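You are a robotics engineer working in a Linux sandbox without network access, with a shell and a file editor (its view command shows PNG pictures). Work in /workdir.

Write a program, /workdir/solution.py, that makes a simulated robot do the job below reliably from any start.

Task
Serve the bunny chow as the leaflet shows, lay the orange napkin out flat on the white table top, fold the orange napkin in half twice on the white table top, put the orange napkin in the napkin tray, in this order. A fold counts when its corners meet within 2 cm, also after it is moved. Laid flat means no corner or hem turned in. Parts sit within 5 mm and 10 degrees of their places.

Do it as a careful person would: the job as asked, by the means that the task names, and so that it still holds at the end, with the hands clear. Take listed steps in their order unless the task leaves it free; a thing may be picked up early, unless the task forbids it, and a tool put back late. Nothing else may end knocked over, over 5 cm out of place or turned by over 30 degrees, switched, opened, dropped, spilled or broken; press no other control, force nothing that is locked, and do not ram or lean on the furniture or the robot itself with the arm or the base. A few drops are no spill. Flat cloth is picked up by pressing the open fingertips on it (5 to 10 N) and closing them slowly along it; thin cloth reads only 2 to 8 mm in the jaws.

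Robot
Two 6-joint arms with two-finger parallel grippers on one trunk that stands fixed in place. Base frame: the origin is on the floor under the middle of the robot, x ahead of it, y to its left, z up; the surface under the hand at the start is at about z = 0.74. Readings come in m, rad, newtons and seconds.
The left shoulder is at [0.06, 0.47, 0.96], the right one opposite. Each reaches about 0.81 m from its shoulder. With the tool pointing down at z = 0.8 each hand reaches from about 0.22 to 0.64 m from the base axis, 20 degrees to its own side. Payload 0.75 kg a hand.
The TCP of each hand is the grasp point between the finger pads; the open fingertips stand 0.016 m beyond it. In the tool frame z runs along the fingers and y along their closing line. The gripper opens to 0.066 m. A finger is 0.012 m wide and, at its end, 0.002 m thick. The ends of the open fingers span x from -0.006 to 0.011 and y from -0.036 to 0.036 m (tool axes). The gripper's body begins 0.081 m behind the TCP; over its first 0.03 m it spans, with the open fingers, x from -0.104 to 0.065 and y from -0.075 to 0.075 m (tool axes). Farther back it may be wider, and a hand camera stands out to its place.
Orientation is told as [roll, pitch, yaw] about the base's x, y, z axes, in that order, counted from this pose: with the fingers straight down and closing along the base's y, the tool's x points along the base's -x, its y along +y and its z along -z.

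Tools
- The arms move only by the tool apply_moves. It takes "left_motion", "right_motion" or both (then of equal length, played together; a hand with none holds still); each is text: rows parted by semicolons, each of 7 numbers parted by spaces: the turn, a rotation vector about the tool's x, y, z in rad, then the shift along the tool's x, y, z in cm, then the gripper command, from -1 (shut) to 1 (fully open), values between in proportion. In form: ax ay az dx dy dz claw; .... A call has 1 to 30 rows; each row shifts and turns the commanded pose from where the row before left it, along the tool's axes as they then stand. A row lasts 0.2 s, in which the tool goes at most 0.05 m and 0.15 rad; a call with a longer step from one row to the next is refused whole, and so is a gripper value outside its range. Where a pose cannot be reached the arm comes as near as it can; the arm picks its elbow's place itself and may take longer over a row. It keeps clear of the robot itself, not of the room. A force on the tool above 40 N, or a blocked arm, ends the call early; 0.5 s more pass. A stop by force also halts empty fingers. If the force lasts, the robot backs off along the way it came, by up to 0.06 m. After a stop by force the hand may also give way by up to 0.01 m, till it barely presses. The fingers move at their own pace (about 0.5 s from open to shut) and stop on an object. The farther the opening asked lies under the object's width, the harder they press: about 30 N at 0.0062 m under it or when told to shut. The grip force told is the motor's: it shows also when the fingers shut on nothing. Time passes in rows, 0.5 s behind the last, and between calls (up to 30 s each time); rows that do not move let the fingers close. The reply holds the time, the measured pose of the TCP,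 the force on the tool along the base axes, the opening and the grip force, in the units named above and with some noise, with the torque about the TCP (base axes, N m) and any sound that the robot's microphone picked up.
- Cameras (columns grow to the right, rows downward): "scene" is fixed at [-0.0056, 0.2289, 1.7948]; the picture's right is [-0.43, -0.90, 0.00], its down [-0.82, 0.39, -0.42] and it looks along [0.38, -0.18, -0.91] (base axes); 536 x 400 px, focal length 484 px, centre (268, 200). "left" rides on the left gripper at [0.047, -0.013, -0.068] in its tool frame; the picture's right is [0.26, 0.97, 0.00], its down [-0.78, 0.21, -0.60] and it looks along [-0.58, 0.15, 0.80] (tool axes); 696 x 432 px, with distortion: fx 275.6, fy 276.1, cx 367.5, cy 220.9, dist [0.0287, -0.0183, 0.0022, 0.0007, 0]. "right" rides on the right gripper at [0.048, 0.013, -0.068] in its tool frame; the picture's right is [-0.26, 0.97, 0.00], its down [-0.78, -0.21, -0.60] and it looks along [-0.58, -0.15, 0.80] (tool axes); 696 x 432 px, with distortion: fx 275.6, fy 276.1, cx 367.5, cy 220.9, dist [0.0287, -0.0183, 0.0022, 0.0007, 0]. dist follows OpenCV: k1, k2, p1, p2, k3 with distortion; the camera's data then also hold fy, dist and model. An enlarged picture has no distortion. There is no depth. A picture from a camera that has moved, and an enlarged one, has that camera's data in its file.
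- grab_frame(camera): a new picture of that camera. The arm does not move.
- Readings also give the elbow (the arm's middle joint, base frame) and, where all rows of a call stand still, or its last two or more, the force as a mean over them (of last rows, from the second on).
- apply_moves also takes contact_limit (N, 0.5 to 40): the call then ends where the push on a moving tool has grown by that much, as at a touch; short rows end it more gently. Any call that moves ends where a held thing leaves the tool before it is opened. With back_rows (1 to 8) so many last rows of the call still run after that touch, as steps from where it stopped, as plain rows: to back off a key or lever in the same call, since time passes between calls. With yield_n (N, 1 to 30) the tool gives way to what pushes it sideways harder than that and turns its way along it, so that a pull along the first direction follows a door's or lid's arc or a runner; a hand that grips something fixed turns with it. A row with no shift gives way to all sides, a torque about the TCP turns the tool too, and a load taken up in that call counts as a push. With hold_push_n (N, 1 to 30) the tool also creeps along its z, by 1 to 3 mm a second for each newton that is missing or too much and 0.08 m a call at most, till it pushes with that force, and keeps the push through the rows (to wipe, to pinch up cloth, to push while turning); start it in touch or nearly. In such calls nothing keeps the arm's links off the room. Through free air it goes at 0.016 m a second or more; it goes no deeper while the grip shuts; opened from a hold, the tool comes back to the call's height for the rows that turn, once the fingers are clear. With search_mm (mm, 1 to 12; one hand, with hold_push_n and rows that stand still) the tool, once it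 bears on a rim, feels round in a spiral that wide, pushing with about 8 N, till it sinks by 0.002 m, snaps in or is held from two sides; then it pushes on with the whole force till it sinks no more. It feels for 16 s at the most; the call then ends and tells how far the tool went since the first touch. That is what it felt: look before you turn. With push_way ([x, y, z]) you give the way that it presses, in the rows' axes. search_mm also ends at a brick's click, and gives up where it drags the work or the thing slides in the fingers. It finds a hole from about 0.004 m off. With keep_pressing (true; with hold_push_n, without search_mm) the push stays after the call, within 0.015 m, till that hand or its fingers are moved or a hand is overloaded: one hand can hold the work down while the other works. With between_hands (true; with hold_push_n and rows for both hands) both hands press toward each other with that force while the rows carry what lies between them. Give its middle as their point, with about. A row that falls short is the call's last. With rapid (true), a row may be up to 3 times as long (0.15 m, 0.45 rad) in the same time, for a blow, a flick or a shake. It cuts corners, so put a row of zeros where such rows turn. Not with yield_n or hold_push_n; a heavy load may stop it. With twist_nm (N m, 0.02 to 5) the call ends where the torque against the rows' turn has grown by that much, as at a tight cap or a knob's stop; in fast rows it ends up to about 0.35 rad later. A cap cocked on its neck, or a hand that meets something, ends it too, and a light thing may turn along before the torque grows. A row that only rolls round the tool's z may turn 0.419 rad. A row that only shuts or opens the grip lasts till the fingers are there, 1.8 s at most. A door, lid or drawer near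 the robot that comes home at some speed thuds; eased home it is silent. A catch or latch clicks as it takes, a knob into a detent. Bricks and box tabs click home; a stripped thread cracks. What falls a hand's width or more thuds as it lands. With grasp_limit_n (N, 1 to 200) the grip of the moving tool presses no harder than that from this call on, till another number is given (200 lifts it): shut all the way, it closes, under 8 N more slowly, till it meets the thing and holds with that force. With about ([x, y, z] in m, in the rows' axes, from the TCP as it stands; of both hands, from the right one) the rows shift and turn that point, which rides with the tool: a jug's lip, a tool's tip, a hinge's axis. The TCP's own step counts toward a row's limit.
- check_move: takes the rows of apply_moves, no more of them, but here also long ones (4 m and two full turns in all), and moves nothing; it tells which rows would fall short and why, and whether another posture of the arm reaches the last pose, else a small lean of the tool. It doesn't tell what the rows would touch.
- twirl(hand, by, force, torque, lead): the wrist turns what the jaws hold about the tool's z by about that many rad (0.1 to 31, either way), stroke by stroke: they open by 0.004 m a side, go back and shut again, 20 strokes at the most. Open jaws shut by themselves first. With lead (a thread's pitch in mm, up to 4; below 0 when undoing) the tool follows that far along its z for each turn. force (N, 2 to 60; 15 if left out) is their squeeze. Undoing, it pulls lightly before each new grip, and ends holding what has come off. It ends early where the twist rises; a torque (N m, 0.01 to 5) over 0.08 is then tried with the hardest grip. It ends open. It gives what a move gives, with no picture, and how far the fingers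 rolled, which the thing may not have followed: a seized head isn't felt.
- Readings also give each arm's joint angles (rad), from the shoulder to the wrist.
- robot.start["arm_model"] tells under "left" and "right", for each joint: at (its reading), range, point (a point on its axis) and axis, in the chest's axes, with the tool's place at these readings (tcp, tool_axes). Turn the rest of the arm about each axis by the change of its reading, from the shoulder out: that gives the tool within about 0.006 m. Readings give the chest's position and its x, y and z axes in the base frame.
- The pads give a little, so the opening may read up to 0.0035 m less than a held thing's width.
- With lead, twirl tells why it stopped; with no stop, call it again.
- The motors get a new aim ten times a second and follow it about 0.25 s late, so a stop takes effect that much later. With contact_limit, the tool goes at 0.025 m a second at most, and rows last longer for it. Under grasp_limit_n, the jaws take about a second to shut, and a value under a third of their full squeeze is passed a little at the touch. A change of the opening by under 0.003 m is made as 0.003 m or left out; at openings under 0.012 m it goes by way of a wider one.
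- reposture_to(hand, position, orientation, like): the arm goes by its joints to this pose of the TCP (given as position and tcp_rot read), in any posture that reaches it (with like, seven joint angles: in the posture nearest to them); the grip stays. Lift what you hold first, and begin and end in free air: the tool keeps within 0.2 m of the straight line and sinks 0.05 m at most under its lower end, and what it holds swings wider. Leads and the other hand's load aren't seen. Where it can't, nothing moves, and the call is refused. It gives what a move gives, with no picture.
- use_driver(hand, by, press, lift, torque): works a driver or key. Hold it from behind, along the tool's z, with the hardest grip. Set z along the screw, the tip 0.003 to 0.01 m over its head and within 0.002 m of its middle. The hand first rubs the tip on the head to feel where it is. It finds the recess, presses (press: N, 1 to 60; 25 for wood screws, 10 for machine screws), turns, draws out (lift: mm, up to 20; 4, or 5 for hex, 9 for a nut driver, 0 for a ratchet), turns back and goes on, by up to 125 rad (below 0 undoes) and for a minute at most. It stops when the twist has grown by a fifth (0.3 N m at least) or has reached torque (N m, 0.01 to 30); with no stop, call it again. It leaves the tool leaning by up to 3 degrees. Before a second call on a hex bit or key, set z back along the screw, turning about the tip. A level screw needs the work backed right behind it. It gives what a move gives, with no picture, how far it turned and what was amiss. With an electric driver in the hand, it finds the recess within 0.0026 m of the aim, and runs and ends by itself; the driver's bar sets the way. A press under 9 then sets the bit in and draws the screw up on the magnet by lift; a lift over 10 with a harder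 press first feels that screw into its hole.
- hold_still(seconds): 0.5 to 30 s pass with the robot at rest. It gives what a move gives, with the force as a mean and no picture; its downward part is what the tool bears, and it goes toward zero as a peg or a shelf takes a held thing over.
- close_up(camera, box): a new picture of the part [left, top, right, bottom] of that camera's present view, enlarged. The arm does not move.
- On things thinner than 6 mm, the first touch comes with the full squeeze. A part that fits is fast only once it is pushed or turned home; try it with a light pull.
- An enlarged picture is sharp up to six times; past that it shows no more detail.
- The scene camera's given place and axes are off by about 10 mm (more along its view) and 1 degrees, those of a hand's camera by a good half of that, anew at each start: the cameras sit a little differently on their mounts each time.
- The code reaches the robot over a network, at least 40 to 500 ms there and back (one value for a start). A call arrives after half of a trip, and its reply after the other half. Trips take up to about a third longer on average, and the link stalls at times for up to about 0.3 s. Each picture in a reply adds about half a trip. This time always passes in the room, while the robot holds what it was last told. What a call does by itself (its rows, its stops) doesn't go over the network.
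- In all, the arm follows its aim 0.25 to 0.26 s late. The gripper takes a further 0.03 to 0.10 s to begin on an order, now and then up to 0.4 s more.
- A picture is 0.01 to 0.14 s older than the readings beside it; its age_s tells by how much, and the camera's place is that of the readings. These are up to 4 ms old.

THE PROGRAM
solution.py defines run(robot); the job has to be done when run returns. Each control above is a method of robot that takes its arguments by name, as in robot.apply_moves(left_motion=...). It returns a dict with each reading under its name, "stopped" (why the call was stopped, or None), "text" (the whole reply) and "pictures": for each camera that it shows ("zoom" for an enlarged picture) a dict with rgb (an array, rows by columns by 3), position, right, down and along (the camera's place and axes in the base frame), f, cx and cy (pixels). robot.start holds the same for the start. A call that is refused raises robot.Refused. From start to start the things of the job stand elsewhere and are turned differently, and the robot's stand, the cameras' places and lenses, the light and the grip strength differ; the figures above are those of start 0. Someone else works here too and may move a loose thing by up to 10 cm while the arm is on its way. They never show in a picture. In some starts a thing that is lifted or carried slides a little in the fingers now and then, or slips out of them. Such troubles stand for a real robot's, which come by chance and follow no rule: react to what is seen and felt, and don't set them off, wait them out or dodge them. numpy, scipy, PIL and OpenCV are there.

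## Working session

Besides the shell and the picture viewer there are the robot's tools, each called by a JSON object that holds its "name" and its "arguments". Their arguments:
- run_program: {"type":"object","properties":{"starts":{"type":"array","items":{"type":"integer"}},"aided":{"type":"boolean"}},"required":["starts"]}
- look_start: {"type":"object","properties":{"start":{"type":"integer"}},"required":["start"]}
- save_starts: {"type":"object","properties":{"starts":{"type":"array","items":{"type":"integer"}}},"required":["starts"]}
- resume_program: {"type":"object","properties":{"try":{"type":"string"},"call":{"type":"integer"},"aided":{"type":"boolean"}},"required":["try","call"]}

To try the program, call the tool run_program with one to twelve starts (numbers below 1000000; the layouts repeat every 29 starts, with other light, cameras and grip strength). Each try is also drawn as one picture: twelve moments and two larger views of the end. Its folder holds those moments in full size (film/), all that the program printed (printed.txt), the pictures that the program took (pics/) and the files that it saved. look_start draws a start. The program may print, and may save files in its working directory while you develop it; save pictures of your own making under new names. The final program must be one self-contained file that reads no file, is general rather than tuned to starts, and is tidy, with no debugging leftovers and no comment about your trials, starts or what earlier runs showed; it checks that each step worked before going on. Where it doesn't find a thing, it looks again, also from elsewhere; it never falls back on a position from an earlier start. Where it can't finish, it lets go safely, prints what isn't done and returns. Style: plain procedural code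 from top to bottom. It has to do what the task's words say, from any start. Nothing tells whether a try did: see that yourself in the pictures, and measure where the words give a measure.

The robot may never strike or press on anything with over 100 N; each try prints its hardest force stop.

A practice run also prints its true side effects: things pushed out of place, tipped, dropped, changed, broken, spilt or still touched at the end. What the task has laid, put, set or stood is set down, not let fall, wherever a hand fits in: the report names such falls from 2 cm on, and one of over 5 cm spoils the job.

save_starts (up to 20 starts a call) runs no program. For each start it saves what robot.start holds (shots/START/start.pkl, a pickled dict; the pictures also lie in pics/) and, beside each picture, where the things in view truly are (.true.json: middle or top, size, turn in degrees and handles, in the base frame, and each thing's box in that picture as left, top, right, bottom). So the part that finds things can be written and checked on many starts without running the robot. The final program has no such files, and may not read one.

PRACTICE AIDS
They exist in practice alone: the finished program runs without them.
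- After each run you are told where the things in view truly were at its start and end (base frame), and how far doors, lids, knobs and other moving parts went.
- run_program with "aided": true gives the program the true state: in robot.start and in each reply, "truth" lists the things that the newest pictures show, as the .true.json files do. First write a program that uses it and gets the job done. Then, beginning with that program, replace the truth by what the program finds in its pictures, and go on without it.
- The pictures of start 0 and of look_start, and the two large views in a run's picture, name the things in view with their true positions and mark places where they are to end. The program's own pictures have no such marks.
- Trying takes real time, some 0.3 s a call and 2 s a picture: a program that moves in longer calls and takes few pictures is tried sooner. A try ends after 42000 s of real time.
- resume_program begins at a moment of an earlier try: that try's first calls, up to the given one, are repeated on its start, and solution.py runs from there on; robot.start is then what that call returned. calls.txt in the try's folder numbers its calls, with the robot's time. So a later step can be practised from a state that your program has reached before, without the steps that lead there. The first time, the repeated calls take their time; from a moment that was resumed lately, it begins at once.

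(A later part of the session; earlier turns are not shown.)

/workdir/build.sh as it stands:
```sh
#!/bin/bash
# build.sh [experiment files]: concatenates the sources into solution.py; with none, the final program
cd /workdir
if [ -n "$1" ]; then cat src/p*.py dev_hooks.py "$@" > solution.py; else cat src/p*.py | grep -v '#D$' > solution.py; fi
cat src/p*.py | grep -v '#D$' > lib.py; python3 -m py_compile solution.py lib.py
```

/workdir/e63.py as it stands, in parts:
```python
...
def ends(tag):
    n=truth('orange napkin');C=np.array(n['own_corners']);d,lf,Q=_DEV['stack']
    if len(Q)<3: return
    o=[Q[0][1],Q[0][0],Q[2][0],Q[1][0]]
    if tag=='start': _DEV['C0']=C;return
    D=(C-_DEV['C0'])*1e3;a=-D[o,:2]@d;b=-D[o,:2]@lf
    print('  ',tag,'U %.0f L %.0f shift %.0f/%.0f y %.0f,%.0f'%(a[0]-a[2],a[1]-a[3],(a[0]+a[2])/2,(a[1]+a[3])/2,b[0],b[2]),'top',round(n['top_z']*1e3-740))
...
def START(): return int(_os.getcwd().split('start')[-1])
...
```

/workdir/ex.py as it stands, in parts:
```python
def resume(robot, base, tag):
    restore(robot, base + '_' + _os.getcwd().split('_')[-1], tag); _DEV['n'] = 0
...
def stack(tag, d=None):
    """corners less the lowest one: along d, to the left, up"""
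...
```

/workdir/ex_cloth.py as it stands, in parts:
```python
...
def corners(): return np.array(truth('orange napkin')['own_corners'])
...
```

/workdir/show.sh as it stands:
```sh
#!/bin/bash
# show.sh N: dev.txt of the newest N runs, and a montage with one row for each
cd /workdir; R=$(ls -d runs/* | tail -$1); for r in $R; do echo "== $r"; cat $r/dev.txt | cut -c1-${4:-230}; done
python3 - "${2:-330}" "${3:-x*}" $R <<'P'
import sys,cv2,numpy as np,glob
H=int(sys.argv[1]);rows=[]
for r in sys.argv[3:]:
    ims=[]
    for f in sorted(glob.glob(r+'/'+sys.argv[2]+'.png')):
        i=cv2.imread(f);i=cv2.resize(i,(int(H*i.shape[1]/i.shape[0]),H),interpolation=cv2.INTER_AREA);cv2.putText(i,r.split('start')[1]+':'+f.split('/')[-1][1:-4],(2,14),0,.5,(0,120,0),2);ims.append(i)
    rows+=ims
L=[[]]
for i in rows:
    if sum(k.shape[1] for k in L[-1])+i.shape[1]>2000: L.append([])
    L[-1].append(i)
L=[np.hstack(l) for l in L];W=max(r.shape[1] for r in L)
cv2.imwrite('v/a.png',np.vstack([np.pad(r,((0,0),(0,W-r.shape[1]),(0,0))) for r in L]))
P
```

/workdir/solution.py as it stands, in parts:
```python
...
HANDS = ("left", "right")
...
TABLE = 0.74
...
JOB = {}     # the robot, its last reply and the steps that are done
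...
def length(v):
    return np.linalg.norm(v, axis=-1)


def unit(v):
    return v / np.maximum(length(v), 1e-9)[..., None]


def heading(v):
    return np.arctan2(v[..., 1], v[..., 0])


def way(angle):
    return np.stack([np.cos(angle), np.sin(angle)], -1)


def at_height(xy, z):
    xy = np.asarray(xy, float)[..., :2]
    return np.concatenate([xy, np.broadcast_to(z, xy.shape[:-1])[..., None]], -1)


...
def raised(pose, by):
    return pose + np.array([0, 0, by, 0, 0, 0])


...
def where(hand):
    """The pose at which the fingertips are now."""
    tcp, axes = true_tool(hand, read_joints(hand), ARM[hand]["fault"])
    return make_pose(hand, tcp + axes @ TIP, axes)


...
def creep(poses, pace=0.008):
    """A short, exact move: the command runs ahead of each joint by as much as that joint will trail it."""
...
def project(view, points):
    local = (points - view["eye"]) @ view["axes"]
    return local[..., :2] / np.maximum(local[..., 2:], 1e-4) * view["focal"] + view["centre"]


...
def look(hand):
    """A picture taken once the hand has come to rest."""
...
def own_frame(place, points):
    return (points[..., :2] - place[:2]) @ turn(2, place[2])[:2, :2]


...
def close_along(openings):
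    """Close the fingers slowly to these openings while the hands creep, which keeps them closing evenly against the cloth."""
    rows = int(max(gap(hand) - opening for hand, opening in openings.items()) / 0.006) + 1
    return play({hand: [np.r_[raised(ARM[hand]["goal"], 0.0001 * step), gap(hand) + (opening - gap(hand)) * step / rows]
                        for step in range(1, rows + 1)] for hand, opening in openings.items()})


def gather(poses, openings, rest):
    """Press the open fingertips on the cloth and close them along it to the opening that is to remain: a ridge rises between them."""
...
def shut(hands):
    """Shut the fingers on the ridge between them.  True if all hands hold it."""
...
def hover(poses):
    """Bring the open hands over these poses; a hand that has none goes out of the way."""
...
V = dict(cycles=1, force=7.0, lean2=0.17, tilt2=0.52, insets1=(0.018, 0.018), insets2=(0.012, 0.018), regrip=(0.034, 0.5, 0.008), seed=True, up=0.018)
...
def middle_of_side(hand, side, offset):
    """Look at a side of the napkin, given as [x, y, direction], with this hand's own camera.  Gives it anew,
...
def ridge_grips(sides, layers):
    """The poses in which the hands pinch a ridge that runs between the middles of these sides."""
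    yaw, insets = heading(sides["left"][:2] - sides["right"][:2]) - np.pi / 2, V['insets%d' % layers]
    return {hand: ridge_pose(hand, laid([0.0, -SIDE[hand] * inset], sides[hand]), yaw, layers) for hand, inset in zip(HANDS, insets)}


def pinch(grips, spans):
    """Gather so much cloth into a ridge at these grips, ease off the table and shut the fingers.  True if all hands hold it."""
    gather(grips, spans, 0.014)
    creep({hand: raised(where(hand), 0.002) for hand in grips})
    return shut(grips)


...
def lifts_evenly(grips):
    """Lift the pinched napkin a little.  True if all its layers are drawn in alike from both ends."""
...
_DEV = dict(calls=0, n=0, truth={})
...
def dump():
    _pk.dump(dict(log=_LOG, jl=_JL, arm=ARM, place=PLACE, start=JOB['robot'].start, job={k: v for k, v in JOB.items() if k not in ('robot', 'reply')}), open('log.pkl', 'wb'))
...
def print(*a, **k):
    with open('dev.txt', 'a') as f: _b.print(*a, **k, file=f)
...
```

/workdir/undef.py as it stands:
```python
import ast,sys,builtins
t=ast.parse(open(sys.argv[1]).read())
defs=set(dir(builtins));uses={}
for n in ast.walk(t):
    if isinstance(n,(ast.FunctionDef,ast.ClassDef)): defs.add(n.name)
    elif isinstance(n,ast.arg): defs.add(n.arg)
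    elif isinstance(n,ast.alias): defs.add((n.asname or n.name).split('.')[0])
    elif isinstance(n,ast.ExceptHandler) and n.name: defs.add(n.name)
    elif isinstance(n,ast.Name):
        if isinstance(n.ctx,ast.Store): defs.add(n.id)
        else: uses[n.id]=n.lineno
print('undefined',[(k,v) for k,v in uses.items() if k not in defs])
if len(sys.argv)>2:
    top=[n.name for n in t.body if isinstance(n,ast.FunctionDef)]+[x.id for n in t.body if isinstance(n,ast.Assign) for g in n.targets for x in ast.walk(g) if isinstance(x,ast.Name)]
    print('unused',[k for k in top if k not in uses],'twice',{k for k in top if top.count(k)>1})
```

```bash
cd /workdir; ls -la e4[5-9].py e5*.py e6*.py | awk '{print $8,$9,$5}' | tr '\n' ';'; echo; for f in e55 e57 e59 e61 e62; do echo "--- $f"; cut -c1-220 $f.py | head -48; done
```

```text
00:39 e45.py 1676;02:19 e46.py 315;01:43 e47.py 1307;02:28 e48.py 2274;02:45 e49.py 1672;05:37 e5.py 948;02:53 e50.py 1509;03:03 e51.py 164;03:20 e52.py 1351;04:07 e53.py 4823;04:27 e54.py 3341;04:38 e55.py 1062;04:50 e56.py 2408;05:34 e57.py 1853;05:42 e58.py 2158;05:58 e59.py 3154;05:45 e6.py 945;06:20 e60.py 2166;06:36 e61.py 1124;21:24 e62.py 822;22:19 e63.py 2756;
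--- e55
def trial(sides,span,rest,span2,view=True):
    hover(ridge_grips(sides,2));ends('start')
    sides={h:middle_of_side(h,sides[h],JOB['offsets'][1]) for h in HANDS}
    grips=ridge_grips(sides,2)
    gather(grips,dict.fromkeys(HANDS,span),rest);ends('gathered')
    glide({h:raised(grips[h],.035) for h in HANDS},pace=.015)
    for h in HANDS: renew_aim(h)
    ends('free')
    if view:
        glide({h:raised(backed(grips[h],.06),.025) for h in HANDS},pace=.015)
        side_view('fin',sides)
    gather(grips,dict.fromkeys(HANDS,span2),.013);ends('gathered')
    shut(HANDS);ends('clamped');zoom('clamp','right',.04)
    return sides,grips
def run(robot):
    resume(robot,'152','turned');corners=JOB['Q']
    try:
        sides = {hand: np.r_[(near + far) / 2, heading(far - near)] for hand, (near, far) in zip(HANDS, corners[[[1, 0], [2, 3]], :2])}
        stack('FOLD 2', -way(sides['left'][2]))
        sides,grips=trial(sides,*[(.06,.048,.038),(.06,.052,.042)][RUN()%2])
        lift_test(sides,grips);finish(corners,grips);rel('F2')
    finally: dump()
--- e57
def side_view(tag,sides,h='right'):
    back=ARM[h]['goal'];s=sides[h]
    p=unwound(h,np.r_[laid([0,.065*SIDE[h]],s),.795,0,-.55,s[2]-SIDE[h]*np.pi/2])
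    glide({h:[raised(back,.02),raised(p,.05),p]},opening=OPENING)
    zoom_at(tag,h,at_height(s,TABLE+.008),.035)
    glide({h:[raised(p,.05),raised(back,.02),back]})
def trial(sides):
    hover(ridge_grips(sides,2));ends('start')
    sides={h:middle_of_side(h,sides[h],JOB['offsets'][1]) for h in HANDS}
    grips=ridge_grips(sides,2)
    gather(grips,dict.fromkeys(HANDS,P['span']),P['rest']);ends('gathered')
    glide({h:raised(grips[h],.035) for h in HANDS},pace=.015)
    for h in HANDS: renew_aim(h)
    ends('free')
    glide({h:raised(backed(grips[h],.06),.025) for h in HANDS},pace=.015);side_view('pre',sides,'left')
    gather(grips,dict.fromkeys(HANDS,P['span2']),P['rest2']);ends('gathered')
    zoom('gathered','left',.04)
    if RUN()%2:
        glide({h:raised(grips[h],.035) for h in HANDS},pace=.015)
        glide({h:raised(backed(grips[h],.06),.025) for h in HANDS},pace=.015);side_view('fin',sides,'left');side_view('finR',sides,'right');return sides,grips
    t={h:where(h) for h in HANDS}
    for h in HANDS: ARM[h]['lead']=np.zeros(6)
    creep({h:raised(t[h],P['ease']) for h in HANDS})
    shut(HANDS);ends('clamped');zoom('clamp','left',.04);snap('clamp',at=where('left')[:3],rad=.08)
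    set_opening(['right'],.03);glide({'right':raised(backed(grips['right'],.06),.025)});glide({'left':raised(where('left'),.02)});zoom('up','left',.04)
    return sides,grips
def run(robot):
    resume(robot,'152','turned');corners=JOB['Q']
    try:
        sides = {hand: np.r_[(near + far) / 2, heading(far - near)] for hand, (near, far) in zip(HANDS, corners[[[1, 0], [2, 3]], :2])}
        stack('FOLD 2', -way(sides['left'][2]))
        sides,grips=trial(sides)
    finally: dump()
--- e59
P=dict(lean_r=-.3,lean_l=.17)
def ridge_pose(hand, point, yaw, layers):
    facing, lean = (1, -0.15) if layers == 1 else (-1, P['lean_l']) if hand=='left' else (1,P['lean_r'])
    return unwound(hand, [*point, TABLE, 0.0, lean, yaw - facing * SIDE[hand] * np.pi / 2])
def ends(tag):
    n=truth('orange napkin');C=np.array(n['own_corners']);d,lf,Q=_DEV['stack'];o=[Q[0][1],Q[0][0],Q[2][0],Q[1][0]]
    if tag=='start': _DEV['C0']=C;return
    D=(C-_DEV['C0'])*1e3;a=-D[o,:2]@d;b=-D[o,:2]@lf
    print('  ',tag,'U %.0f L %.0f shift %.0f/%.0f y %.0f,%.0f'%(a[0]-a[2],a[1]-a[3],(a[0]+a[2])/2,(a[1]+a[3])/2,b[0],b[2]),'top',round(n['top_z']*1e3-740))
_pr=print
def quiet(f):
    def g(*a,**k):
        global print
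        print=lambda *a,**k:_pr(*a,**k) if 'stop' in str(a[0]) else None
        try: return f(*a,**k)
        finally: print=_pr
    return g
gather=quiet(gather);_mos=middle_of_side;middle_of_side=quiet(middle_of_side);outward_stroke=quiet(outward_stroke)
def remeasure(sides,grips,hands=HANDS):
    glide({h:raised(backed(grips[h],.06),.025) for h in hands},pace=.015)
    for h in hands: renew_aim(h)
    set_opening(hands,OPENING)
    return {h:middle_of_side(h,sides[h],JOB['offsets'][1]) if h in hands else sides[h] for h in HANDS}
def stretch_strip(sides):
    m=(sides['left'][:2]+sides['right'][:2])/2;u=way(sides['left'][2])
    st={h:outward_stroke(h,m+SIDE[h]*.14*u,-SIDE[h]*u,.012) for h in HANDS}
    slide([{h:st[h][k] for h in HANDS} for k in (0,1)])
def unpinch(grips,span):
    play({h:[np.r_[raised(ARM[h]['goal'],.0001*k),w] for k,w in enumerate(np.linspace(gap(h),span,7)[1:])] for h in grips})
    lift_off(grips,.05)
def ztip(tag,h='right',r=.04):
    zoom_at(tag,h,at_height(laid([0,0],JOB['sides'][h]),TABLE+.006),r)
def narrow_trial(sides,pre,name,span=.06,span2=.046,force=7.):
    V['force']=force
    hover(ridge_grips(sides,2));ends('start')
    sides={h:middle_of_side(h,sides[h],JOB['offsets'][1]) for h in HANDS};grips=ridge_grips(sides,2);JOB['sides']=sides
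    stack('TRIAL %s'%name)
    if pre:
        gather(grips,dict.fromkeys(HANDS,span),span-pre);ends('pre');ztip('pre')
        sides=remeasure(sides,grips);ends('free taken %.0f %.0f'%(sides['left'][3]*1e3,sides['right'][3]*1e3));grips=ridge_grips(sides,2)
        gather(grips,{h:span2-np.clip(sides[h][3],.004,.016) for h in HANDS},.015)
    else:
        gather({'left':grips['left']},{'left':.044},.013);quiet(shut)(['left']);glide({'left':raised(grips['left'],.035)},pace=.012);ends('left up');ztip('pre')
        gather({'right':grips['right']},{'right':.042},.015)
    ends('GATHERED');ztip('fin')
    if not pre: lower({'left':grips['left']},[.014,.003]);press(['left'],4.,.012)
    unpinch(grips,.046);stretch_strip(sides)
    return sides
--- e61
P.update(up=.035,span=.043,span_r=.041,rest=.014,ease=0.002)
def trial(sides):
    hover(ridge_grips(sides,2));ends('start')
    sides={h:middle_of_side(h,sides[h],JOB['offsets'][1]) for h in HANDS}
    grips=ridge_grips(sides,2);first=dict(grips);inw=unit(grips['right'][:2]-grips['left'][:2])
    pinch('left',grips['left'],P['span'])
    glide({'left':grips['left']+np.r_[.006*inw,P['up'],0,0,0]},pace=.012);ends('left up')
    sides['right'][:2]-=.012*inw
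    for _ in range(2):
        sides['right']=middle_of_side('right',sides['right'],JOB['offsets'][1])
    grips=ridge_grips(sides,2)
    pinch('right',grips['right'],max(P['span_r']-sides['right'][3],.022))
    return sides,first
def run(robot):
    resume(robot,'152','turned');corners=JOB['Q']
    try:
        sides = {hand: np.r_[(near + far) / 2, heading(far - near)] for hand, (near, far) in zip(HANDS, corners[[[1, 0], [2, 3]], :2])}
        stack('FOLD 2', -way(sides['left'][2]))
        sides,grips=trial(sides);print('   span %.0f'%(hands_span()*1e3))
        lay_down(routes_for(corners,grips,[1,1,.52],.002),way(np.pi));rel('F2')
    finally: dump()
--- e62
P.update(span=.043,span_r=.042,rest=.014,ease=0.002,need=.011)
def trial(sides):
    hover(ridge_grips(sides,2));ends('start')
    sides={h:middle_of_side(h,sides[h],JOB['offsets'][1]) for h in HANDS}
    grips=ridge_grips(sides,2);first=dict(grips);inw=unit(grips['right'][:2]-grips['left'][:2])
    pinch('left',grips['left'],P['span'])
    for up in (.03,.042,.054,.066):
        creep({'left':grips['left']+np.r_[up**2/.24*inw,up,0,0,0]},pace=.01);ends('left up %.0f'%((where('left')[2]-TABLE)*1e3))
        sides['right']=middle_of_side('right',sides['right'],JOB['offsets'][1])
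        if sides['right'][3]>P['need']: break
    zoom_at('ruck','right',at_height(sides['right'],TABLE),.06)
    grips=ridge_grips(sides,2)
    pinch('right',grips['right'],max(P['span_r']-sides['right'][3],.022))
    return sides,first
```

```bash
cd /workdir; grep -n "def zoom_at" -A6 e5*.py | head -12; grep "checkpoint turned " runs/174_start{55,56,64}/dev.txt runs/152_start42/dev.txt; cat > e64.py <<'E'
def zoom_at(tag,hand,t,r=.035):
    v=look(hand);u=project(v,np.array([t]))[0];s=r*276/length(v['eye']-t)
    p=JOB['robot'].close_up(camera=hand,box=[int(max(0,u[0]-s*1.3)),int(max(0,u[1]-s)),int(min(696,u[0]+s*1.3)),int(min(432,u[1]+s))])['pictures']['zoom']
    _DEV['n']+=1;cv2.imwrite('x%02d_%s.png'%(_DEV['n'],tag),p['rgb'][...,::-1])
P=dict(span=.06,take=.028,ease=.004)
def take_strip(sides):
    _DEV['att']=9
    sides = {hand: middle_of_side(hand, sides[hand], JOB["offsets"][1]) for hand in HANDS}
    grips = ridge_grips(sides, 2);crease=grips['left']
    if not pinch({"left": crease}, {"left": max(0.043 - sides["left"][3], 0.022)}):
        return {"left": crease}, False
    creep({"left": crease + np.r_[0.003 * unit(sides["right"][:2] - crease[:2]), V['up'], 0, 0, 0]})
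    ends('left up %.0f' % ((where('left')[2] - TABLE) * 1e3))
    sides["right"] = middle_of_side("right", sides["right"], JOB["offsets"][1])
    hem = ridge_grips(sides, 2)["right"];t=at_height(hem,TABLE+.008)
    gather({'right':hem},{'right':P['span']},P['span']-P['take']);ends('gathered');zoom_at('gath','right',t,.04)
    creep({'right':raised(where('right'),P['ease'])});ends('eased %.0f'%((where('right')[2] - TABLE) * 1e3))
    r=shut(['right']);zoom_at('shut','right',t,.04)
    return {"left": crease, "right": hem}, r
def attempt(corners,**p):
    P.update(p);print('VARIANT',P)
    sides = {hand: np.r_[(near + far) / 2, heading(far - near)] for hand, (near, far) in zip(HANDS, corners[[[1, 0], [2, 3]], :2])}
    stack('FOLD 2', -way(sides['left'][2]))
    hover(ridge_grips(sides, 2));ends('start')
    grips,held=take_strip(sides);ends('pinched')
    if held: lifts_evenly(grips);zoom_at('up','right',where('right')[:3],.05)
    return grips
def run(robot):
    resume(robot,'152' if START()==42 else '174','turned')
    try: attempt(JOB['Q'],span=.06,take=.028,ease=.004)
    finally: dump()
E
./build.sh ex.py e63.py e64.py && python3 undef.py solution.py
```

```text
e54.py:5:def zoom_at(tag,hand,t,r):
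e54.py-6-    v=look(hand);u=project(v,np.array([t]))[0];s=r*276/length(v['eye']-t)
e54.py-7-    p=JOB['robot'].close_up(camera=hand,box=[int(max(0,u[0]-s*1.3)),int(max(0,u[1]-s)),int(min(696,u[0]+s*1.3)),int(min(432,u[1]+s))])['pictures']['zoom']
e54.py-8-    _DEV['n']+=1;cv2.imwrite('x%02d_%s.png'%(_DEV['n'],tag),p['rgb'][...,::-1])
e54.py-9-def side_view(tag,sides):
e54.py-10-    h='right';back=ARM[h]['goal'];s=sides[h]
e54.py-11-    p=unwound(h,np.r_[laid([0,-.065],s),.795,0,-.55,s[2]+np.pi/2])
runs/174_start55/dev.txt:checkpoint turned call 394 time 600.2
runs/174_start56/dev.txt:checkpoint turned call 558 time 1062.2
runs/174_start64/dev.txt:checkpoint turned call 488 time 929.3
runs/152_start42/dev.txt:checkpoint turned call 375 time 635.0
undefined []
```

{"name": "resume_program", "arguments": {"try": "174_start55", "call": 394, "aided": true}}

```text
start 55: the program ran to its end; ended at 643 s after 42 calls; force stops 0; side effects: bc napkin is still touched; picture: runs/175_start55/film.png
truly, at the start (base frame, m): serving board middle [0.307, -0.17, 0.748], turned -96.0 degrees; curry-filled loaf middle [0.467, -0.093, 0.77], turned -87.0 degrees; bread plug middle [0.486, -0.264, 0.752], turned 175.0 degrees; sambal spoon middle [0.449, -0.476, 0.746], turned -169.0 degrees; carrot sambal dish middle [0.462, -0.183, 0.756], turned 118.0 degrees; chutney dish middle [0.464, 0.005, 0.756], turned 66.0 degrees; raita dish middle [0.339, -0.413, 0.756], turned -180.0 degrees; orange napkin middle [0.384, 0.179, 0.761], its own corners [[0.356, 0.202, 0.741], [0.325, 0.152, 0.766], [0.407, 0.047, 0.742], [0.441, 0.266, 0.748]], 31% lying open; white table top top [0.506, 0.04, 0.74], turned -90.0 degrees; tray top [0.311, 0.446, 0.745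], turned -88.0 degrees; leaflet middle [0.713, -0.164, 0.873], turned -92.0 degrees
truly, at the end (base frame, m): serving board middle [0.295, -0.283, 0.748], turned -96.0 degrees; curry-filled loaf middle [0.301, -0.22, 0.779], turned 84.0 degrees; sambal spoon middle [0.235, -0.315, 0.755], turned -96.0 degrees; chutney dish middle [0.337, -0.363, 0.765], turned -32.0 degrees; orange napkin middle [0.424, 0.013, 0.757], its own corners [[0.546, -0.043, 0.741], [0.316, -0.07, 0.742], [0.333, -0.07, 0.741], [0.53, -0.044, 0.743]], 39% lying open; white table top top [0.506, 0.04, 0.74], turned -90.0 degrees; leaflet middle [0.713, -0.164, 0.873], turned -92.0 degrees; napkin tray middle [0.311, 0.446, 0.754], turned -88.0 degrees
```

```bash
cd /workdir; ./show.sh 1 420
```

```text
== runs/175_start55
VARIANT {'span': 0.06, 'take': 0.028, 'ease': 0.004}
FOLD 2 1>2: 6,2,0 0>2: -288,0,-1 3>2: -292,-2,1 | z 2 top 9 max 298
   middle left ahead 2 taken 0 hem 3 score 0.53
   middle right ahead 4 taken 0 hem 2 score 0.61
   touch [ 1 -2  4] 7N 43 loose [12] gap [(0.0022, 33)] 0 [4]
   left up 12 U 11 L 5 shift 0/1 y 26,22 top 31
   middle right ahead 1 taken 10 hem 14 score 0.31
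   touch [3 3 4] 7N 60 loose [30]   gathered U 42 L 35 shift 6/8 y 11,18 top 36
   eased 4 U 40 L 35 shift 4/6 y 11,16 top 36
 gap [(0.0025, 33)] 0 [4]
   pinched U 61 L 30 shift 6/9 y 4,14 top 37
LIFTED 2 seen [[118, 124], [117, 118]] true [100  99 117 115] [-27 -23 -25 -23] h [43, 46] [0.0022, 0.0025] False
```

View /workdir/v/a.png

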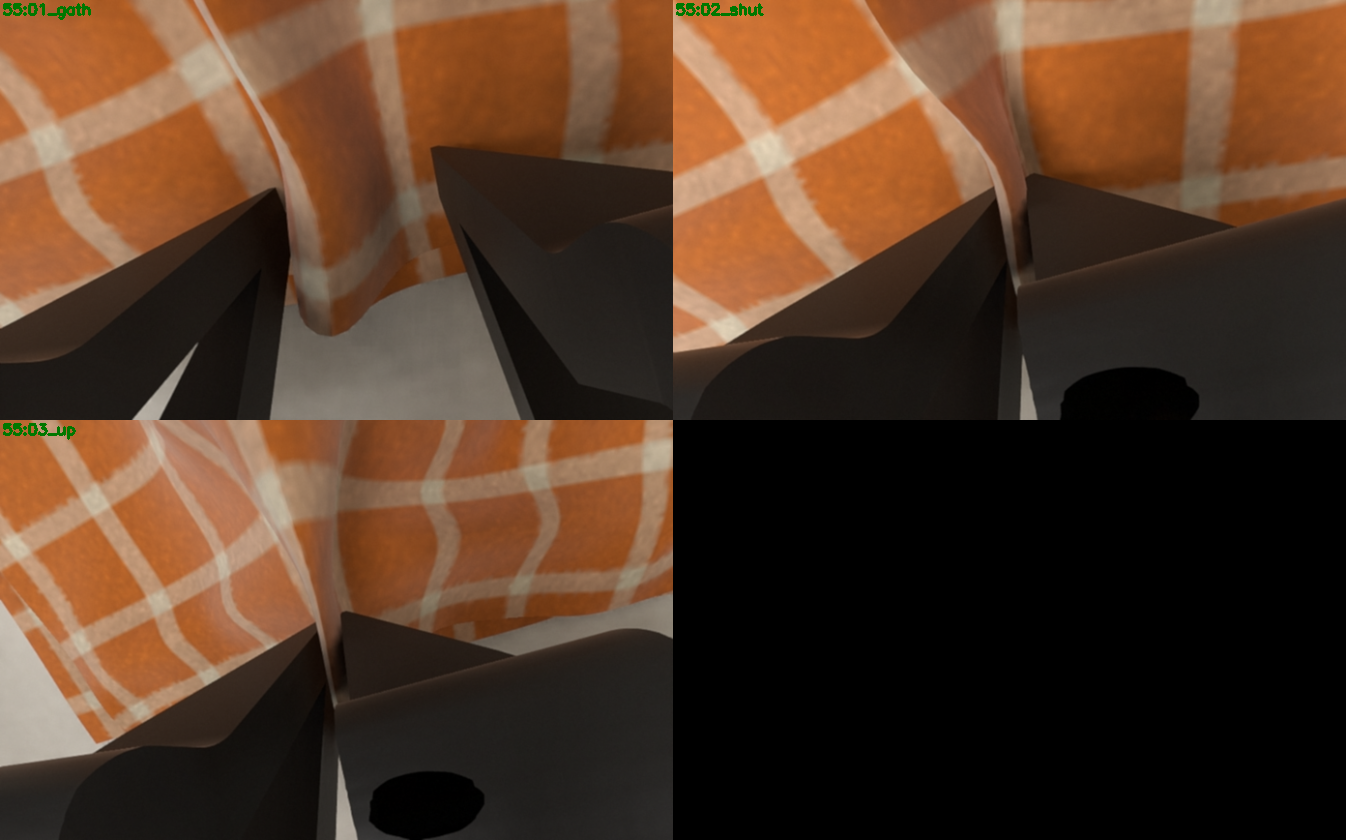

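```bash
cd /workdir; python3 - <<'P'
s=open('e64.py').read()
s=s.replace("""    creep({'right':raised(where('right'),P['ease'])});ends""","""    z=where('right')
    for k in range(4):
        creep({'right':raised(z,P['ease']+.001+.0015*k)});print('   z %.1f'%((where('right')[2]-z[2])*1e3),end='')
        if where('right')[2]-z[2]>P['ease']-.001: break
    ends""")
s=s.replace("span=.06,take=.028,ease=.004)\n    finally","span=.06,take=.024,ease=.004)\n    finally")
open('e64.py','w').write(s)
P
./build.sh ex.py e63.py e64.py && python3 undef.py solution.py
```

```text
undefined []
```

{"name": "resume_program", "arguments": {"try": "174_start55", "call": 394, "aided": true}}

```text
start 55: the program ran to its end; ended at 643 s after 44 calls; force stops 0; side effects: bc napkin is still touched; picture: runs/176_start55/film.png
truly, at the start (base frame, m): serving board middle [0.307, -0.17, 0.748], turned -96.0 degrees; curry-filled loaf middle [0.467, -0.093, 0.77], turned -87.0 degrees; bread plug middle [0.486, -0.264, 0.752], turned 175.0 degrees; sambal spoon middle [0.449, -0.476, 0.746], turned -169.0 degrees; carrot sambal dish middle [0.462, -0.183, 0.756], turned 118.0 degrees; chutney dish middle [0.464, 0.005, 0.756], turned 66.0 degrees; raita dish middle [0.339, -0.413, 0.756], turned -180.0 degrees; orange napkin middle [0.384, 0.179, 0.761], its own corners [[0.356, 0.202, 0.741], [0.325, 0.152, 0.766], [0.407, 0.047, 0.742], [0.441, 0.266, 0.748]], 31% lying open; white table top top [0.506, 0.04, 0.74], turned -90.0 degrees; tray top [0.311, 0.446, 0.745], turned -88.0 degrees; leaflet middle [0.713, -0.164, 0.873], turned -92.0 degrees
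truly, at the end (base frame, m): serving board middle [0.295, -0.283, 0.748], turned -96.0 degrees; curry-filled loaf middle [0.301, -0.22, 0.779], turned 84.0 degrees; sambal spoon middle [0.235, -0.315, 0.755], turned -96.0 degrees; carrot sambal dish middle [0.342, -0.3, 0.765], turned 18.0 degrees; chutney dish middle [0.337, -0.363, 0.765], turned -32.0 degrees; orange napkin middle [0.425, 0.011, 0.754], its own corners [[0.547, -0.045, 0.741], [0.311, -0.071, 0.743], [0.333, -0.077, 0.742], [0.547, -0.04, 0.743]], 40% lying open; white table top top [0.506, 0.04, 0.74], turned -90.0 degrees; leaflet middle [0.713, -0.164, 0.873], turned -92.0 degrees; napkin tray middle [0.311, 0.446, 0.754], turned -88.0 degrees
```

```bash
cd /workdir; ./show.sh 1 330
```

```text
== runs/176_start55
VARIANT {'span': 0.06, 'take': 0.024, 'ease': 0.004}
FOLD 2 1>2: 6,2,0 0>2: -288,0,-1 3>2: -292,-2,1 | z 2 top 9 max 298
   middle left ahead 2 taken 2 hem 2 score 0.53
   middle right ahead 4 taken 0 hem 2 score 0.61
   touch [ 1 -1  4] 7N 40 loose [15] gap [(0.002, 34)] 0 [4]
   left up 12 U 1 L -1 shift 0/-0 y 26,22 top 18
   middle right ahead -1 taken 4 hem 12 score 0.55
   touch [1 2 4] 7N 60 loose [34]   gathered U 25 L 24 shift 6/7 y 13,18 top 22
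   z 0.4   z 0.8   z 4.6   eased 8 U 20 L 19 shift 4/5 y 14,17 top 23
 gap [(0.0029, 6)] 0 [12]
   pinched U 49 L 31 shift 13/8 y -4,16 top 27
LIFTED 2 seen [[124, 127], [119, 129]] true [ 97 119 118 119] [-35 -15 -27 -20] h [43, 46] [0.002, 0.0029] False
```

View /workdir/v/a.png

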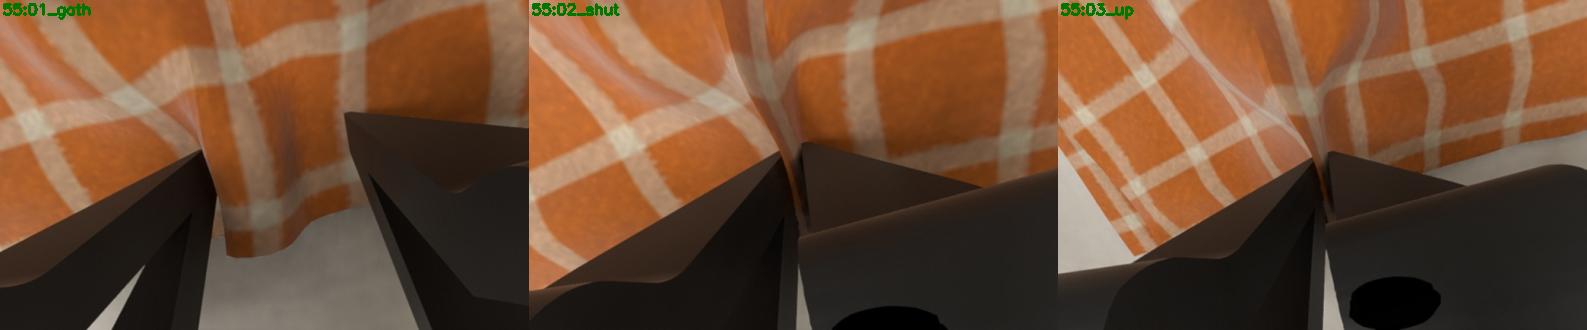

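```bash
cd /workdir; python3 - <<'P'
import glob,re
for f in sorted(glob.glob('runs/1[5-7]*/dev.txt')):
    L=open(f).read().split('\n');off=None
    for i,l in enumerate(L):
        m=re.match(r'(FOLD 2|TRIAL.*?) 1>2: (-?\d+),(-?\d+),(-?\d+) 0>2: (-?\d+),(-?\d+),(-?\d+) 3>2: (-?\d+),(-?\d+),(-?\d+)',l)
        if m:
            v=list(map(int,m.groups()[1:]));off=(v[0],v[3]-v[6],v[1],v[4]-v[7]);seg=[]
            for k in L[i+1:i+16]:
                if re.match('FOLD|TRIAL|STRIP',k): break
                seg.append(k)
            s=' '.join(seg)
            t=re.findall(r'touch (\[.*?\]) \d+N (\d+)(?: (\[.*?\]) \d+N (\d+))?',s)
            a=re.findall(r'middle right ahead (-?\d+) taken (\d+)',s)
            p=re.findall(r'(?:pinched|GATHERED|clamped) U (-?\d+) L (-?\d+)',s)
            lf=re.findall(r'true (\[.*?\])',s)
            print(f.split('/')[1][:3],f.split('start')[1].split('/')[0],'L-U',off,'spans',[x[3] or x[1] for x in t],'ahead',a,p,lf)
P
```

```text
152 42 L-U (-1, -2, -1, -1) spans ['58', '60'] ahead [('1', '2'), ('-2', '26')] [] []
152 45 L-U (7, -5, 1, 2) spans ['60', '60'] ahead [('8', '0'), ('-3', '26')] [] []
152 46 L-U (-1, -2, 2, -4) spans ['58', '60'] ahead [('-1', '2'), ('-3', '26')] [] []
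152 47 L-U (-1, -2, 4, -1) spans ['58', '62'] ahead [('1', '2'), ('-4', '24')] [] []
152 49 L-U (-5, -6, 3, -1) spans ['60', '62'] ahead [('-3', '0'), ('-3', '24')] [] []
152 50 L-U (1, -5, 2, 5) spans ['60', '66'] ahead [('0', '0')] [] []
152 52 L-U (2, 3, 4, -3) spans ['58', '66'] ahead [('1', '2'), ('-6', '20')] [] []
152 53 L-U (6, 3, 1, -1) spans ['60', '64'] ahead [('2', '0'), ('-6', '22')] [] []
153 42 L-U (-1, -2, -1, -1) spans ['63'] ahead [('0', '2'), ('0', '28')] [] []
154 42 L-U (-1, -2, -1, -1) spans ['60'] ahead [('1', '2')] [] []
155 42 L-U (-1, -2, -1, -1) spans ['60', '60'] ahead [('1', '2')] [] []
156 42 L-U (-1, -2, -1, -1) spans ['60', '38'] ahead [('1', '2')] [] []
157 42 L-U (-1, -2, -1, -1) spans ['60', '42'] ahead [('1', '2')] [] []
158 42 L-U (-1, -2, -1, -1) spans ['60', '41'] ahead [('1', '2')] [] []
159 46 L-U (-1, -2, 2, -4) spans ['60', '41'] ahead [('-1', '2')] [] []
160 47 L-U (-1, -2, 4, -1) spans ['60', '41'] ahead [('1', '2')] [] []
161 46 L-U (-1, -2, 2, -4) spans ['60', '41'] ahead [('-1', '2')] [] []
162 46 L-U (-1, -2, 2, -4) spans ['60', '41'] ahead [('-1', '2')] [] []
163 46 L-U (-1, -2, 2, -4) spans ['60', '42'] ahead [('-1', '2'), ('-4', '4')] [] []
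164 46 L-U (-1, -2, 2, -4) spans ['60', '40'] ahead [('-1', '2'), ('-6', '6')] [] []
165 46 L-U (-1, -2, 2, -4) spans [] ahead [] [] []
165 46 L-U (-1, -2, 2, -4) spans [] ahead [] [('27', '14')] []
165 46 L-U (2, -5, 2, 0) spans [] ahead [] [('12', '12')] []
165 46 L-U (2, -5, 3, -1) spans [] ahead [] [('25', '23')] []
165 46 L-U (3, -5, 4, 0) spans [] ahead [] [('30', '26')] []
165 46 L-U (3, -6, 4, 0) spans [] ahead [] [('23', '25')] []
165 46 L-U (2, -6, 4, -1) spans [] ahead [] [('29', '26')] []
166 46 L-U (-1, -2, 2, -4) spans ['44', '40'] ahead [('-1', '2'), ('-4', '4')] [('3', '5'), ('34', '37')] []
167 42 L-U (-1, -2, -1, -1) spans ['44', '40'] ahead [('1', '2'), ('-2', '10')] [('10', '10'), ('54', '42')] []
168 42 L-U (-1, -2, -1, -1) spans ['43', '35'] ahead [('1', '2'), ('-5', '6'), ('0', '6')] [('2', '1'), ('28', '11')] []
169 47 L-U (-1, -2, 4, -1) spans ['43', '41'] ahead [('1', '2'), ('-1', '6')] [('3', '3'), ('29', '32')] []
170 49 L-U (-5, -6, 3, -1) spans ['43', '41'] ahead [('-3', '0')] [('1', '2'), ('38', '39')] []
171 53 L-U (6, 3, 1, -1) spans ['43', '35'] ahead [('2', '0'), ('0', '6'), ('0', '6')] [('3', '1'), ('31', '29')] []
172 42 L-U (-1, -2, -1, -1) spans ['43', '42'] ahead [('1', '2'), ('-2', '0'), ('2', '0'), ('0', '0'), ('0', '0')] [('4', '-1')] []
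173 53 L-U (6, 3, 1, -1) spans ['43', '22'] ahead [('2', '0'), ('0', '24')] [('13', '15'), ('34', '36')] []
174 54 L-U (-5, -9, 3, 1) spans ['41', '66', '26'] ahead [('-3', '0'), ('-1', '16')] [('28', '11')] ['[118 121 121 142]']
174 54 L-U (-3, 12, 4, 15) spans ['41', '36'] ahead [('-2', '0'), ('1', '6')] [('28', '18')] ['[115 121 108 126]']
174 54 L-U (-3, 5, 9, 16) spans ['43', '66', '26'] ahead [('2', '2'), ('1', '16')] [('26', '19')] ['[117 119 117 120]']
174 55 L-U (6, 4, 2, 2) spans ['43', '38'] ahead [('4', '0'), ('0', '4')] [('31', '9')] ['[122 119 139 130]']
174 55 L-U (6, 0, 0, 5) spans ['36', '32'] ahead [('2', '4'), ('-1', '10')] [('21', '6')] ['[122 120 142 135]']
174 55 L-U (4, -8, -2, 3) spans ['37', '66', '42'] ahead [('-3', '4')] [('37', '36')] ['[124 103 129 120]']
174 55 L-U (3, 11, -1, 10) spans ['43', '66', '42'] ahead [('1', '0')] [('54', '38')] ['[120 104 132 104]']
174 55 L-U (8, 5, -3, 13) spans ['43', '66', '42'] ahead [('5', '0')] [('50', '34')] ['[ 98 120 121 117]']
174 55 L-U (21, 3, -11, 9) spans ['37', '66', '42'] ahead [('1', '2')] [('27', '31')] ['[106 122 125 121]']
174 56 L-U (4, 5, 1, -1) spans ['43', '38'] ahead [('4', '0'), ('0', '4')] [('35', '14')] ['[123 119 143 123]']
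174 56 L-U (12, 2, -6, 2) spans ['37', '66', '22'] ahead [('5', '6'), ('0', '22')] [('20', '11')] ['[120 121 139 123]']
174 56 L-U (-11, 5, 9, 4) spans ['41', '66', '22'] ahead [('3', '0'), ('-4', '24')] [('23', '15')] []
174 56 L-U (-2, 4, 2, 3) spans ['41', '66', '22'] ahead [('1', '0'), ('0', '22')] [('23', '21')] []
174 56 L-U (-1, 3, 1, 3) spans ['43', '66', '22'] ahead [('1', '2'), ('0', '22')] [('27', '26')] []
174 56 L-U (0, 3, 1, 3) spans ['41', '66', '22'] ahead [('1', '2'), ('-4', '28')] [('33', '34')] []
174 57 L-U (3, 0, 1, 1) spans ['41', '66', '21'] ahead [('1', '0'), ('-3', '20')] [('30', '28')] ['[118 112 122 114]']
174 57 L-U (2, -1, 4, 2) spans ['43', '32'] ahead [('2', '2'), ('1', '10')] [('31', '31')] ['[119 114 121 114]']
174 57 L-U (2, 7, 3, 5) spans ['37', '66', '26'] ahead [('3', '0'), ('-2', '16')] [('27', '24')] ['[121 117 123 114]']
174 58 L-U (-1, 0, 6, -4) spans ['41', '36'] ahead [('3', '0'), ('2', '6')] [('37', '31')] ['[119 114 123 114]']
174 58 L-U (9, 13, 5, 9) spans ['39', '30'] ahead [('13', '4'), ('-1', '12')] [('31', '25')] ['[115 116 120 113]']
174 58 L-U (5, 8, 1, 5) spans ['37', '66', '22'] ahead [('4', '8'), ('3', '26')] [('21', '22')] ['[115 121 120 115]']
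174 60 L-U (-1, -3, 1, -1) spans ['40', '66', '27'] ahead [('-2', '0'), ('-1', '14')] [('40', '37')] ['[117 111 119 115]']
174 60 L-U (-7, -2, 6, 0) spans ['39', '28'] ahead [('2', '4'), ('3', '14')] [('25', '10')] ['[118 118 124 125]']
174 60 L-U (-4, -6, 1, -3) spans ['37', '66', '30'] ahead [('-4', '4'), ('-3', '12')] [('27', '6')] ['[123 119 124 140]']
174 60 L-U (4, -7, -5, -4) spans ['39', '66', '30'] ahead [('-1', '4'), ('-6', '12')] [('31', '39')] ['[119 113 118 117]']
174 62 L-U (0, -2, 2, -2) spans ['41', '38'] ahead [('0', '2'), ('2', '4')] [('29', '9')] ['[121 117 131 133]']
174 62 L-U (6, -6, -1, -1) spans ['39', '66', '22'] ahead [('1', '8'), ('0', '24')] [('22', '24')] ['[116 112 121 118]']
174 62 L-U (3, -1, 2, 1) spans ['39', '66', '22'] ahead [('2', '6'), ('-3', '30')] [('25', '25')] ['[120 115 123 116]']
174 63 L-U (4, -3, -4, -3) spans ['43', '66', '24'] ahead [('3', '0'), ('-3', '18')] [('26', '25')] ['[123 111 126 115]']
174 63 L-U (-10, -1, 7, 5) spans ['41', '32'] ahead [('4', '2'), ('0', '10')] [('20', '15')] ['[122 112 120 113]']
174 63 L-U (-4, 0, 4, 6) spans ['39', '66', '22'] ahead [('2', '2'), ('-4', '24')] [('27', '24')] ['[119 110 117 114]']
174 64 L-U (1, -10, 0, 4) spans ['41', '38'] ahead [('0', '0'), ('0', '4')] [('32', '11')] ['[124 107 135 130]']
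174 64 L-U (8, -4, -5, 8) spans ['30', '34'] ahead [('4', '2'), ('-1', '8')] [('28', '10')] ['[124 110 140 125]']
174 64 L-U (19, 0, -12, 9) spans ['37', '66', '22'] ahead [('8', '8'), ('-5', '24')] [('14', '9')] ['[121 112 143 119]']
174 64 L-U (15, -3, -10, 7) spans ['37', '66', '22'] ahead [('6', '8'), ('-2', '24')] [('7', '1')] ['[122 111 142 121]']
174 64 L-U (6, -1, -2, 8) spans ['38', '66', '24'] ahead [('4', '2'), ('0', '18')] [('23', '20')] ['[123 100 135 102]']
174 64 L-U (11, -5, -3, 8) spans ['43', '66', '34'] ahead [('-2', '4'), ('-8', '8')] [('15', '7')] ['[ 87 127 110 143]']
174 65 L-U (5, 1, 3, 1) spans ['43', '38'] ahead [('8', '0'), ('0', '4')] [('35', '35')] ['[115 121 120 120]']
174 65 L-U (1, 1, 8, 0) spans ['41', '66', '22'] ahead [('1', '2'), ('-5', '22')] [('27', '26')] ['[113 123 115 122]']
174 65 L-U (2, 1, 6, 0) spans ['35', '66', '22'] ahead [('1', '4'), ('-1', '26')] [('27', '27')] ['[114 123 116 122]']
175 55 L-U (6, 4, 2, 2) spans ['43', '60'] ahead [('4', '0'), ('1', '10')] [('61', '30')] ['[100  99 117 115]']
176 55 L-U (6, 4, 2, 2) spans ['40', '60'] ahead [('4', '0'), ('-1', '4')] [('49', '31')] ['[ 97 119 118 119]']
```

```bash
cd /workdir; cat > e65.py <<'E'
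P=dict(span=.049,up=.018,share=.5)
def take_strip(sides):
    _DEV['att']=9
    outline=dict(sides)
    sides = {hand: middle_of_side(hand, sides[hand], JOB["offsets"][1]) for hand in HANDS}
    lag=own_frame(outline['right'],sides['right'][:2])[0]
    grips = ridge_grips(sides, 2);crease=grips['left']
    if not pinch({"left": crease}, {"left": max(0.043 - sides["left"][3], 0.022)}):
        return {"left": crease}, False
    if P['up']: creep({"left": crease + np.r_[0.003 * unit(sides["right"][:2] - crease[:2]), P['up'], 0, 0, 0]})
    ends('left up %.0f' % ((where('left')[2] - TABLE) * 1e3))
    sides["right"] = middle_of_side("right", sides["right"], JOB["offsets"][1])
    sides['right'][:2]-=np.clip(lag,-.004,.004)*P['share']*way(sides['right'][2])
    hem = ridge_grips(sides, 2)["right"];t=at_height(hem,TABLE+.008)
    gather({'right':hem},{'right':P['span']},.02);ends('gathered');zoom_at('gath','right',t,.04)
    close_along({'right':.014})
    creep({'right':raised(where('right'),.002)})
    r=shut(['right'])
    return {"left": crease, "right": hem}, r
def run(robot):
    resume(robot,'152' if START()==42 else '174','turned')
    try: attempt(JOB['Q'])
    finally: dump()
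E
./build.sh ex.py e63.py e64.py e65.py && python3 undef.py solution.py
```

```text
undefined []
```

{"name": "resume_program", "arguments": {"try": "174_start55", "call": 394, "aided": true}}

```text
start 55: the program ran to its end; ended at 641 s after 40 calls; force stops 0; side effects: bc napkin is still touched; picture: runs/177_start55/film.png
truly, at the start (base frame, m): serving board middle [0.307, -0.17, 0.748], turned -96.0 degrees; curry-filled loaf middle [0.467, -0.093, 0.77], turned -87.0 degrees; bread plug middle [0.486, -0.264, 0.752], turned 175.0 degrees; sambal spoon middle [0.449, -0.476, 0.746], turned -169.0 degrees; carrot sambal dish middle [0.462, -0.183, 0.756], turned 118.0 degrees; chutney dish middle [0.464, 0.005, 0.756], turned 66.0 degrees; raita dish middle [0.339, -0.413, 0.756], turned -180.0 degrees; orange napkin middle [0.384, 0.179, 0.761], its own corners [[0.356, 0.202, 0.741], [0.325, 0.152, 0.766], [0.407, 0.047, 0.742], [0.441, 0.266, 0.748]], 31% lying open; white table top top [0.506, 0.04, 0.74], turned -90.0 degrees; tray top [0.311, 0.446, 0.745], turned -88.0 degrees; leaflet middle [0.713, -0.164, 0.873], turned -92.0 degrees
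truly, at the end (base frame, m): serving board middle [0.295, -0.283, 0.748], turned -96.0 degrees; curry-filled loaf middle [0.301, -0.22, 0.779], turned 84.0 degrees; sambal spoon middle [0.235, -0.315, 0.755], turned -96.0 degrees; carrot sambal dish middle [0.342, -0.3, 0.765], turned 18.0 degrees; chutney dish middle [0.337, -0.363, 0.765], turned -32.0 degrees; orange napkin middle [0.421, 0.015, 0.756], its own corners [[0.541, -0.046, 0.741], [0.308, -0.065, 0.742], [0.324, -0.065, 0.741], [0.526, -0.045, 0.743]], 40% lying open; white table top top [0.506, 0.04, 0.74], turned -90.0 degrees; leaflet middle [0.713, -0.164, 0.873], turned -92.0 degrees; napkin tray middle [0.311, 0.446, 0.754], turned -88.0 degrees
```

```bash
cd /workdir; ./show.sh 1 330
```

```text
== runs/177_start55
VARIANT {'span': 0.049, 'up': 0.018, 'share': 0.5}
FOLD 2 1>2: 6,2,0 0>2: -288,0,-1 3>2: -292,-2,1 | z 2 top 9 max 298
   middle left ahead 2 taken 2 hem 2 score 0.53
   middle right ahead 4 taken 0 hem 2 score 0.61
   touch [ 1 -1  4] 7N 41 loose [12] gap [(0.0029, 7)] 0 [5]
   left up 11 U 11 L 6 shift -1/1 y 27,22 top 30
   middle right ahead 0 taken 12 hem 16 score 0.31
   touch [1 3 4] 7N 49 loose [20]   gathered U 42 L 37 shift 3/5 y 13,16 top 36
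 gap [(0.0027, 34)] 0 [4]
   pinched U 61 L 35 shift 1/4 y 9,13 top 38
LIFTED 2 seen [[120, 123], [118, 119]] true [102 100 118 115] [-28 -21 -27 -23] h [43, 44] [0.0029, 0.0025] False
```

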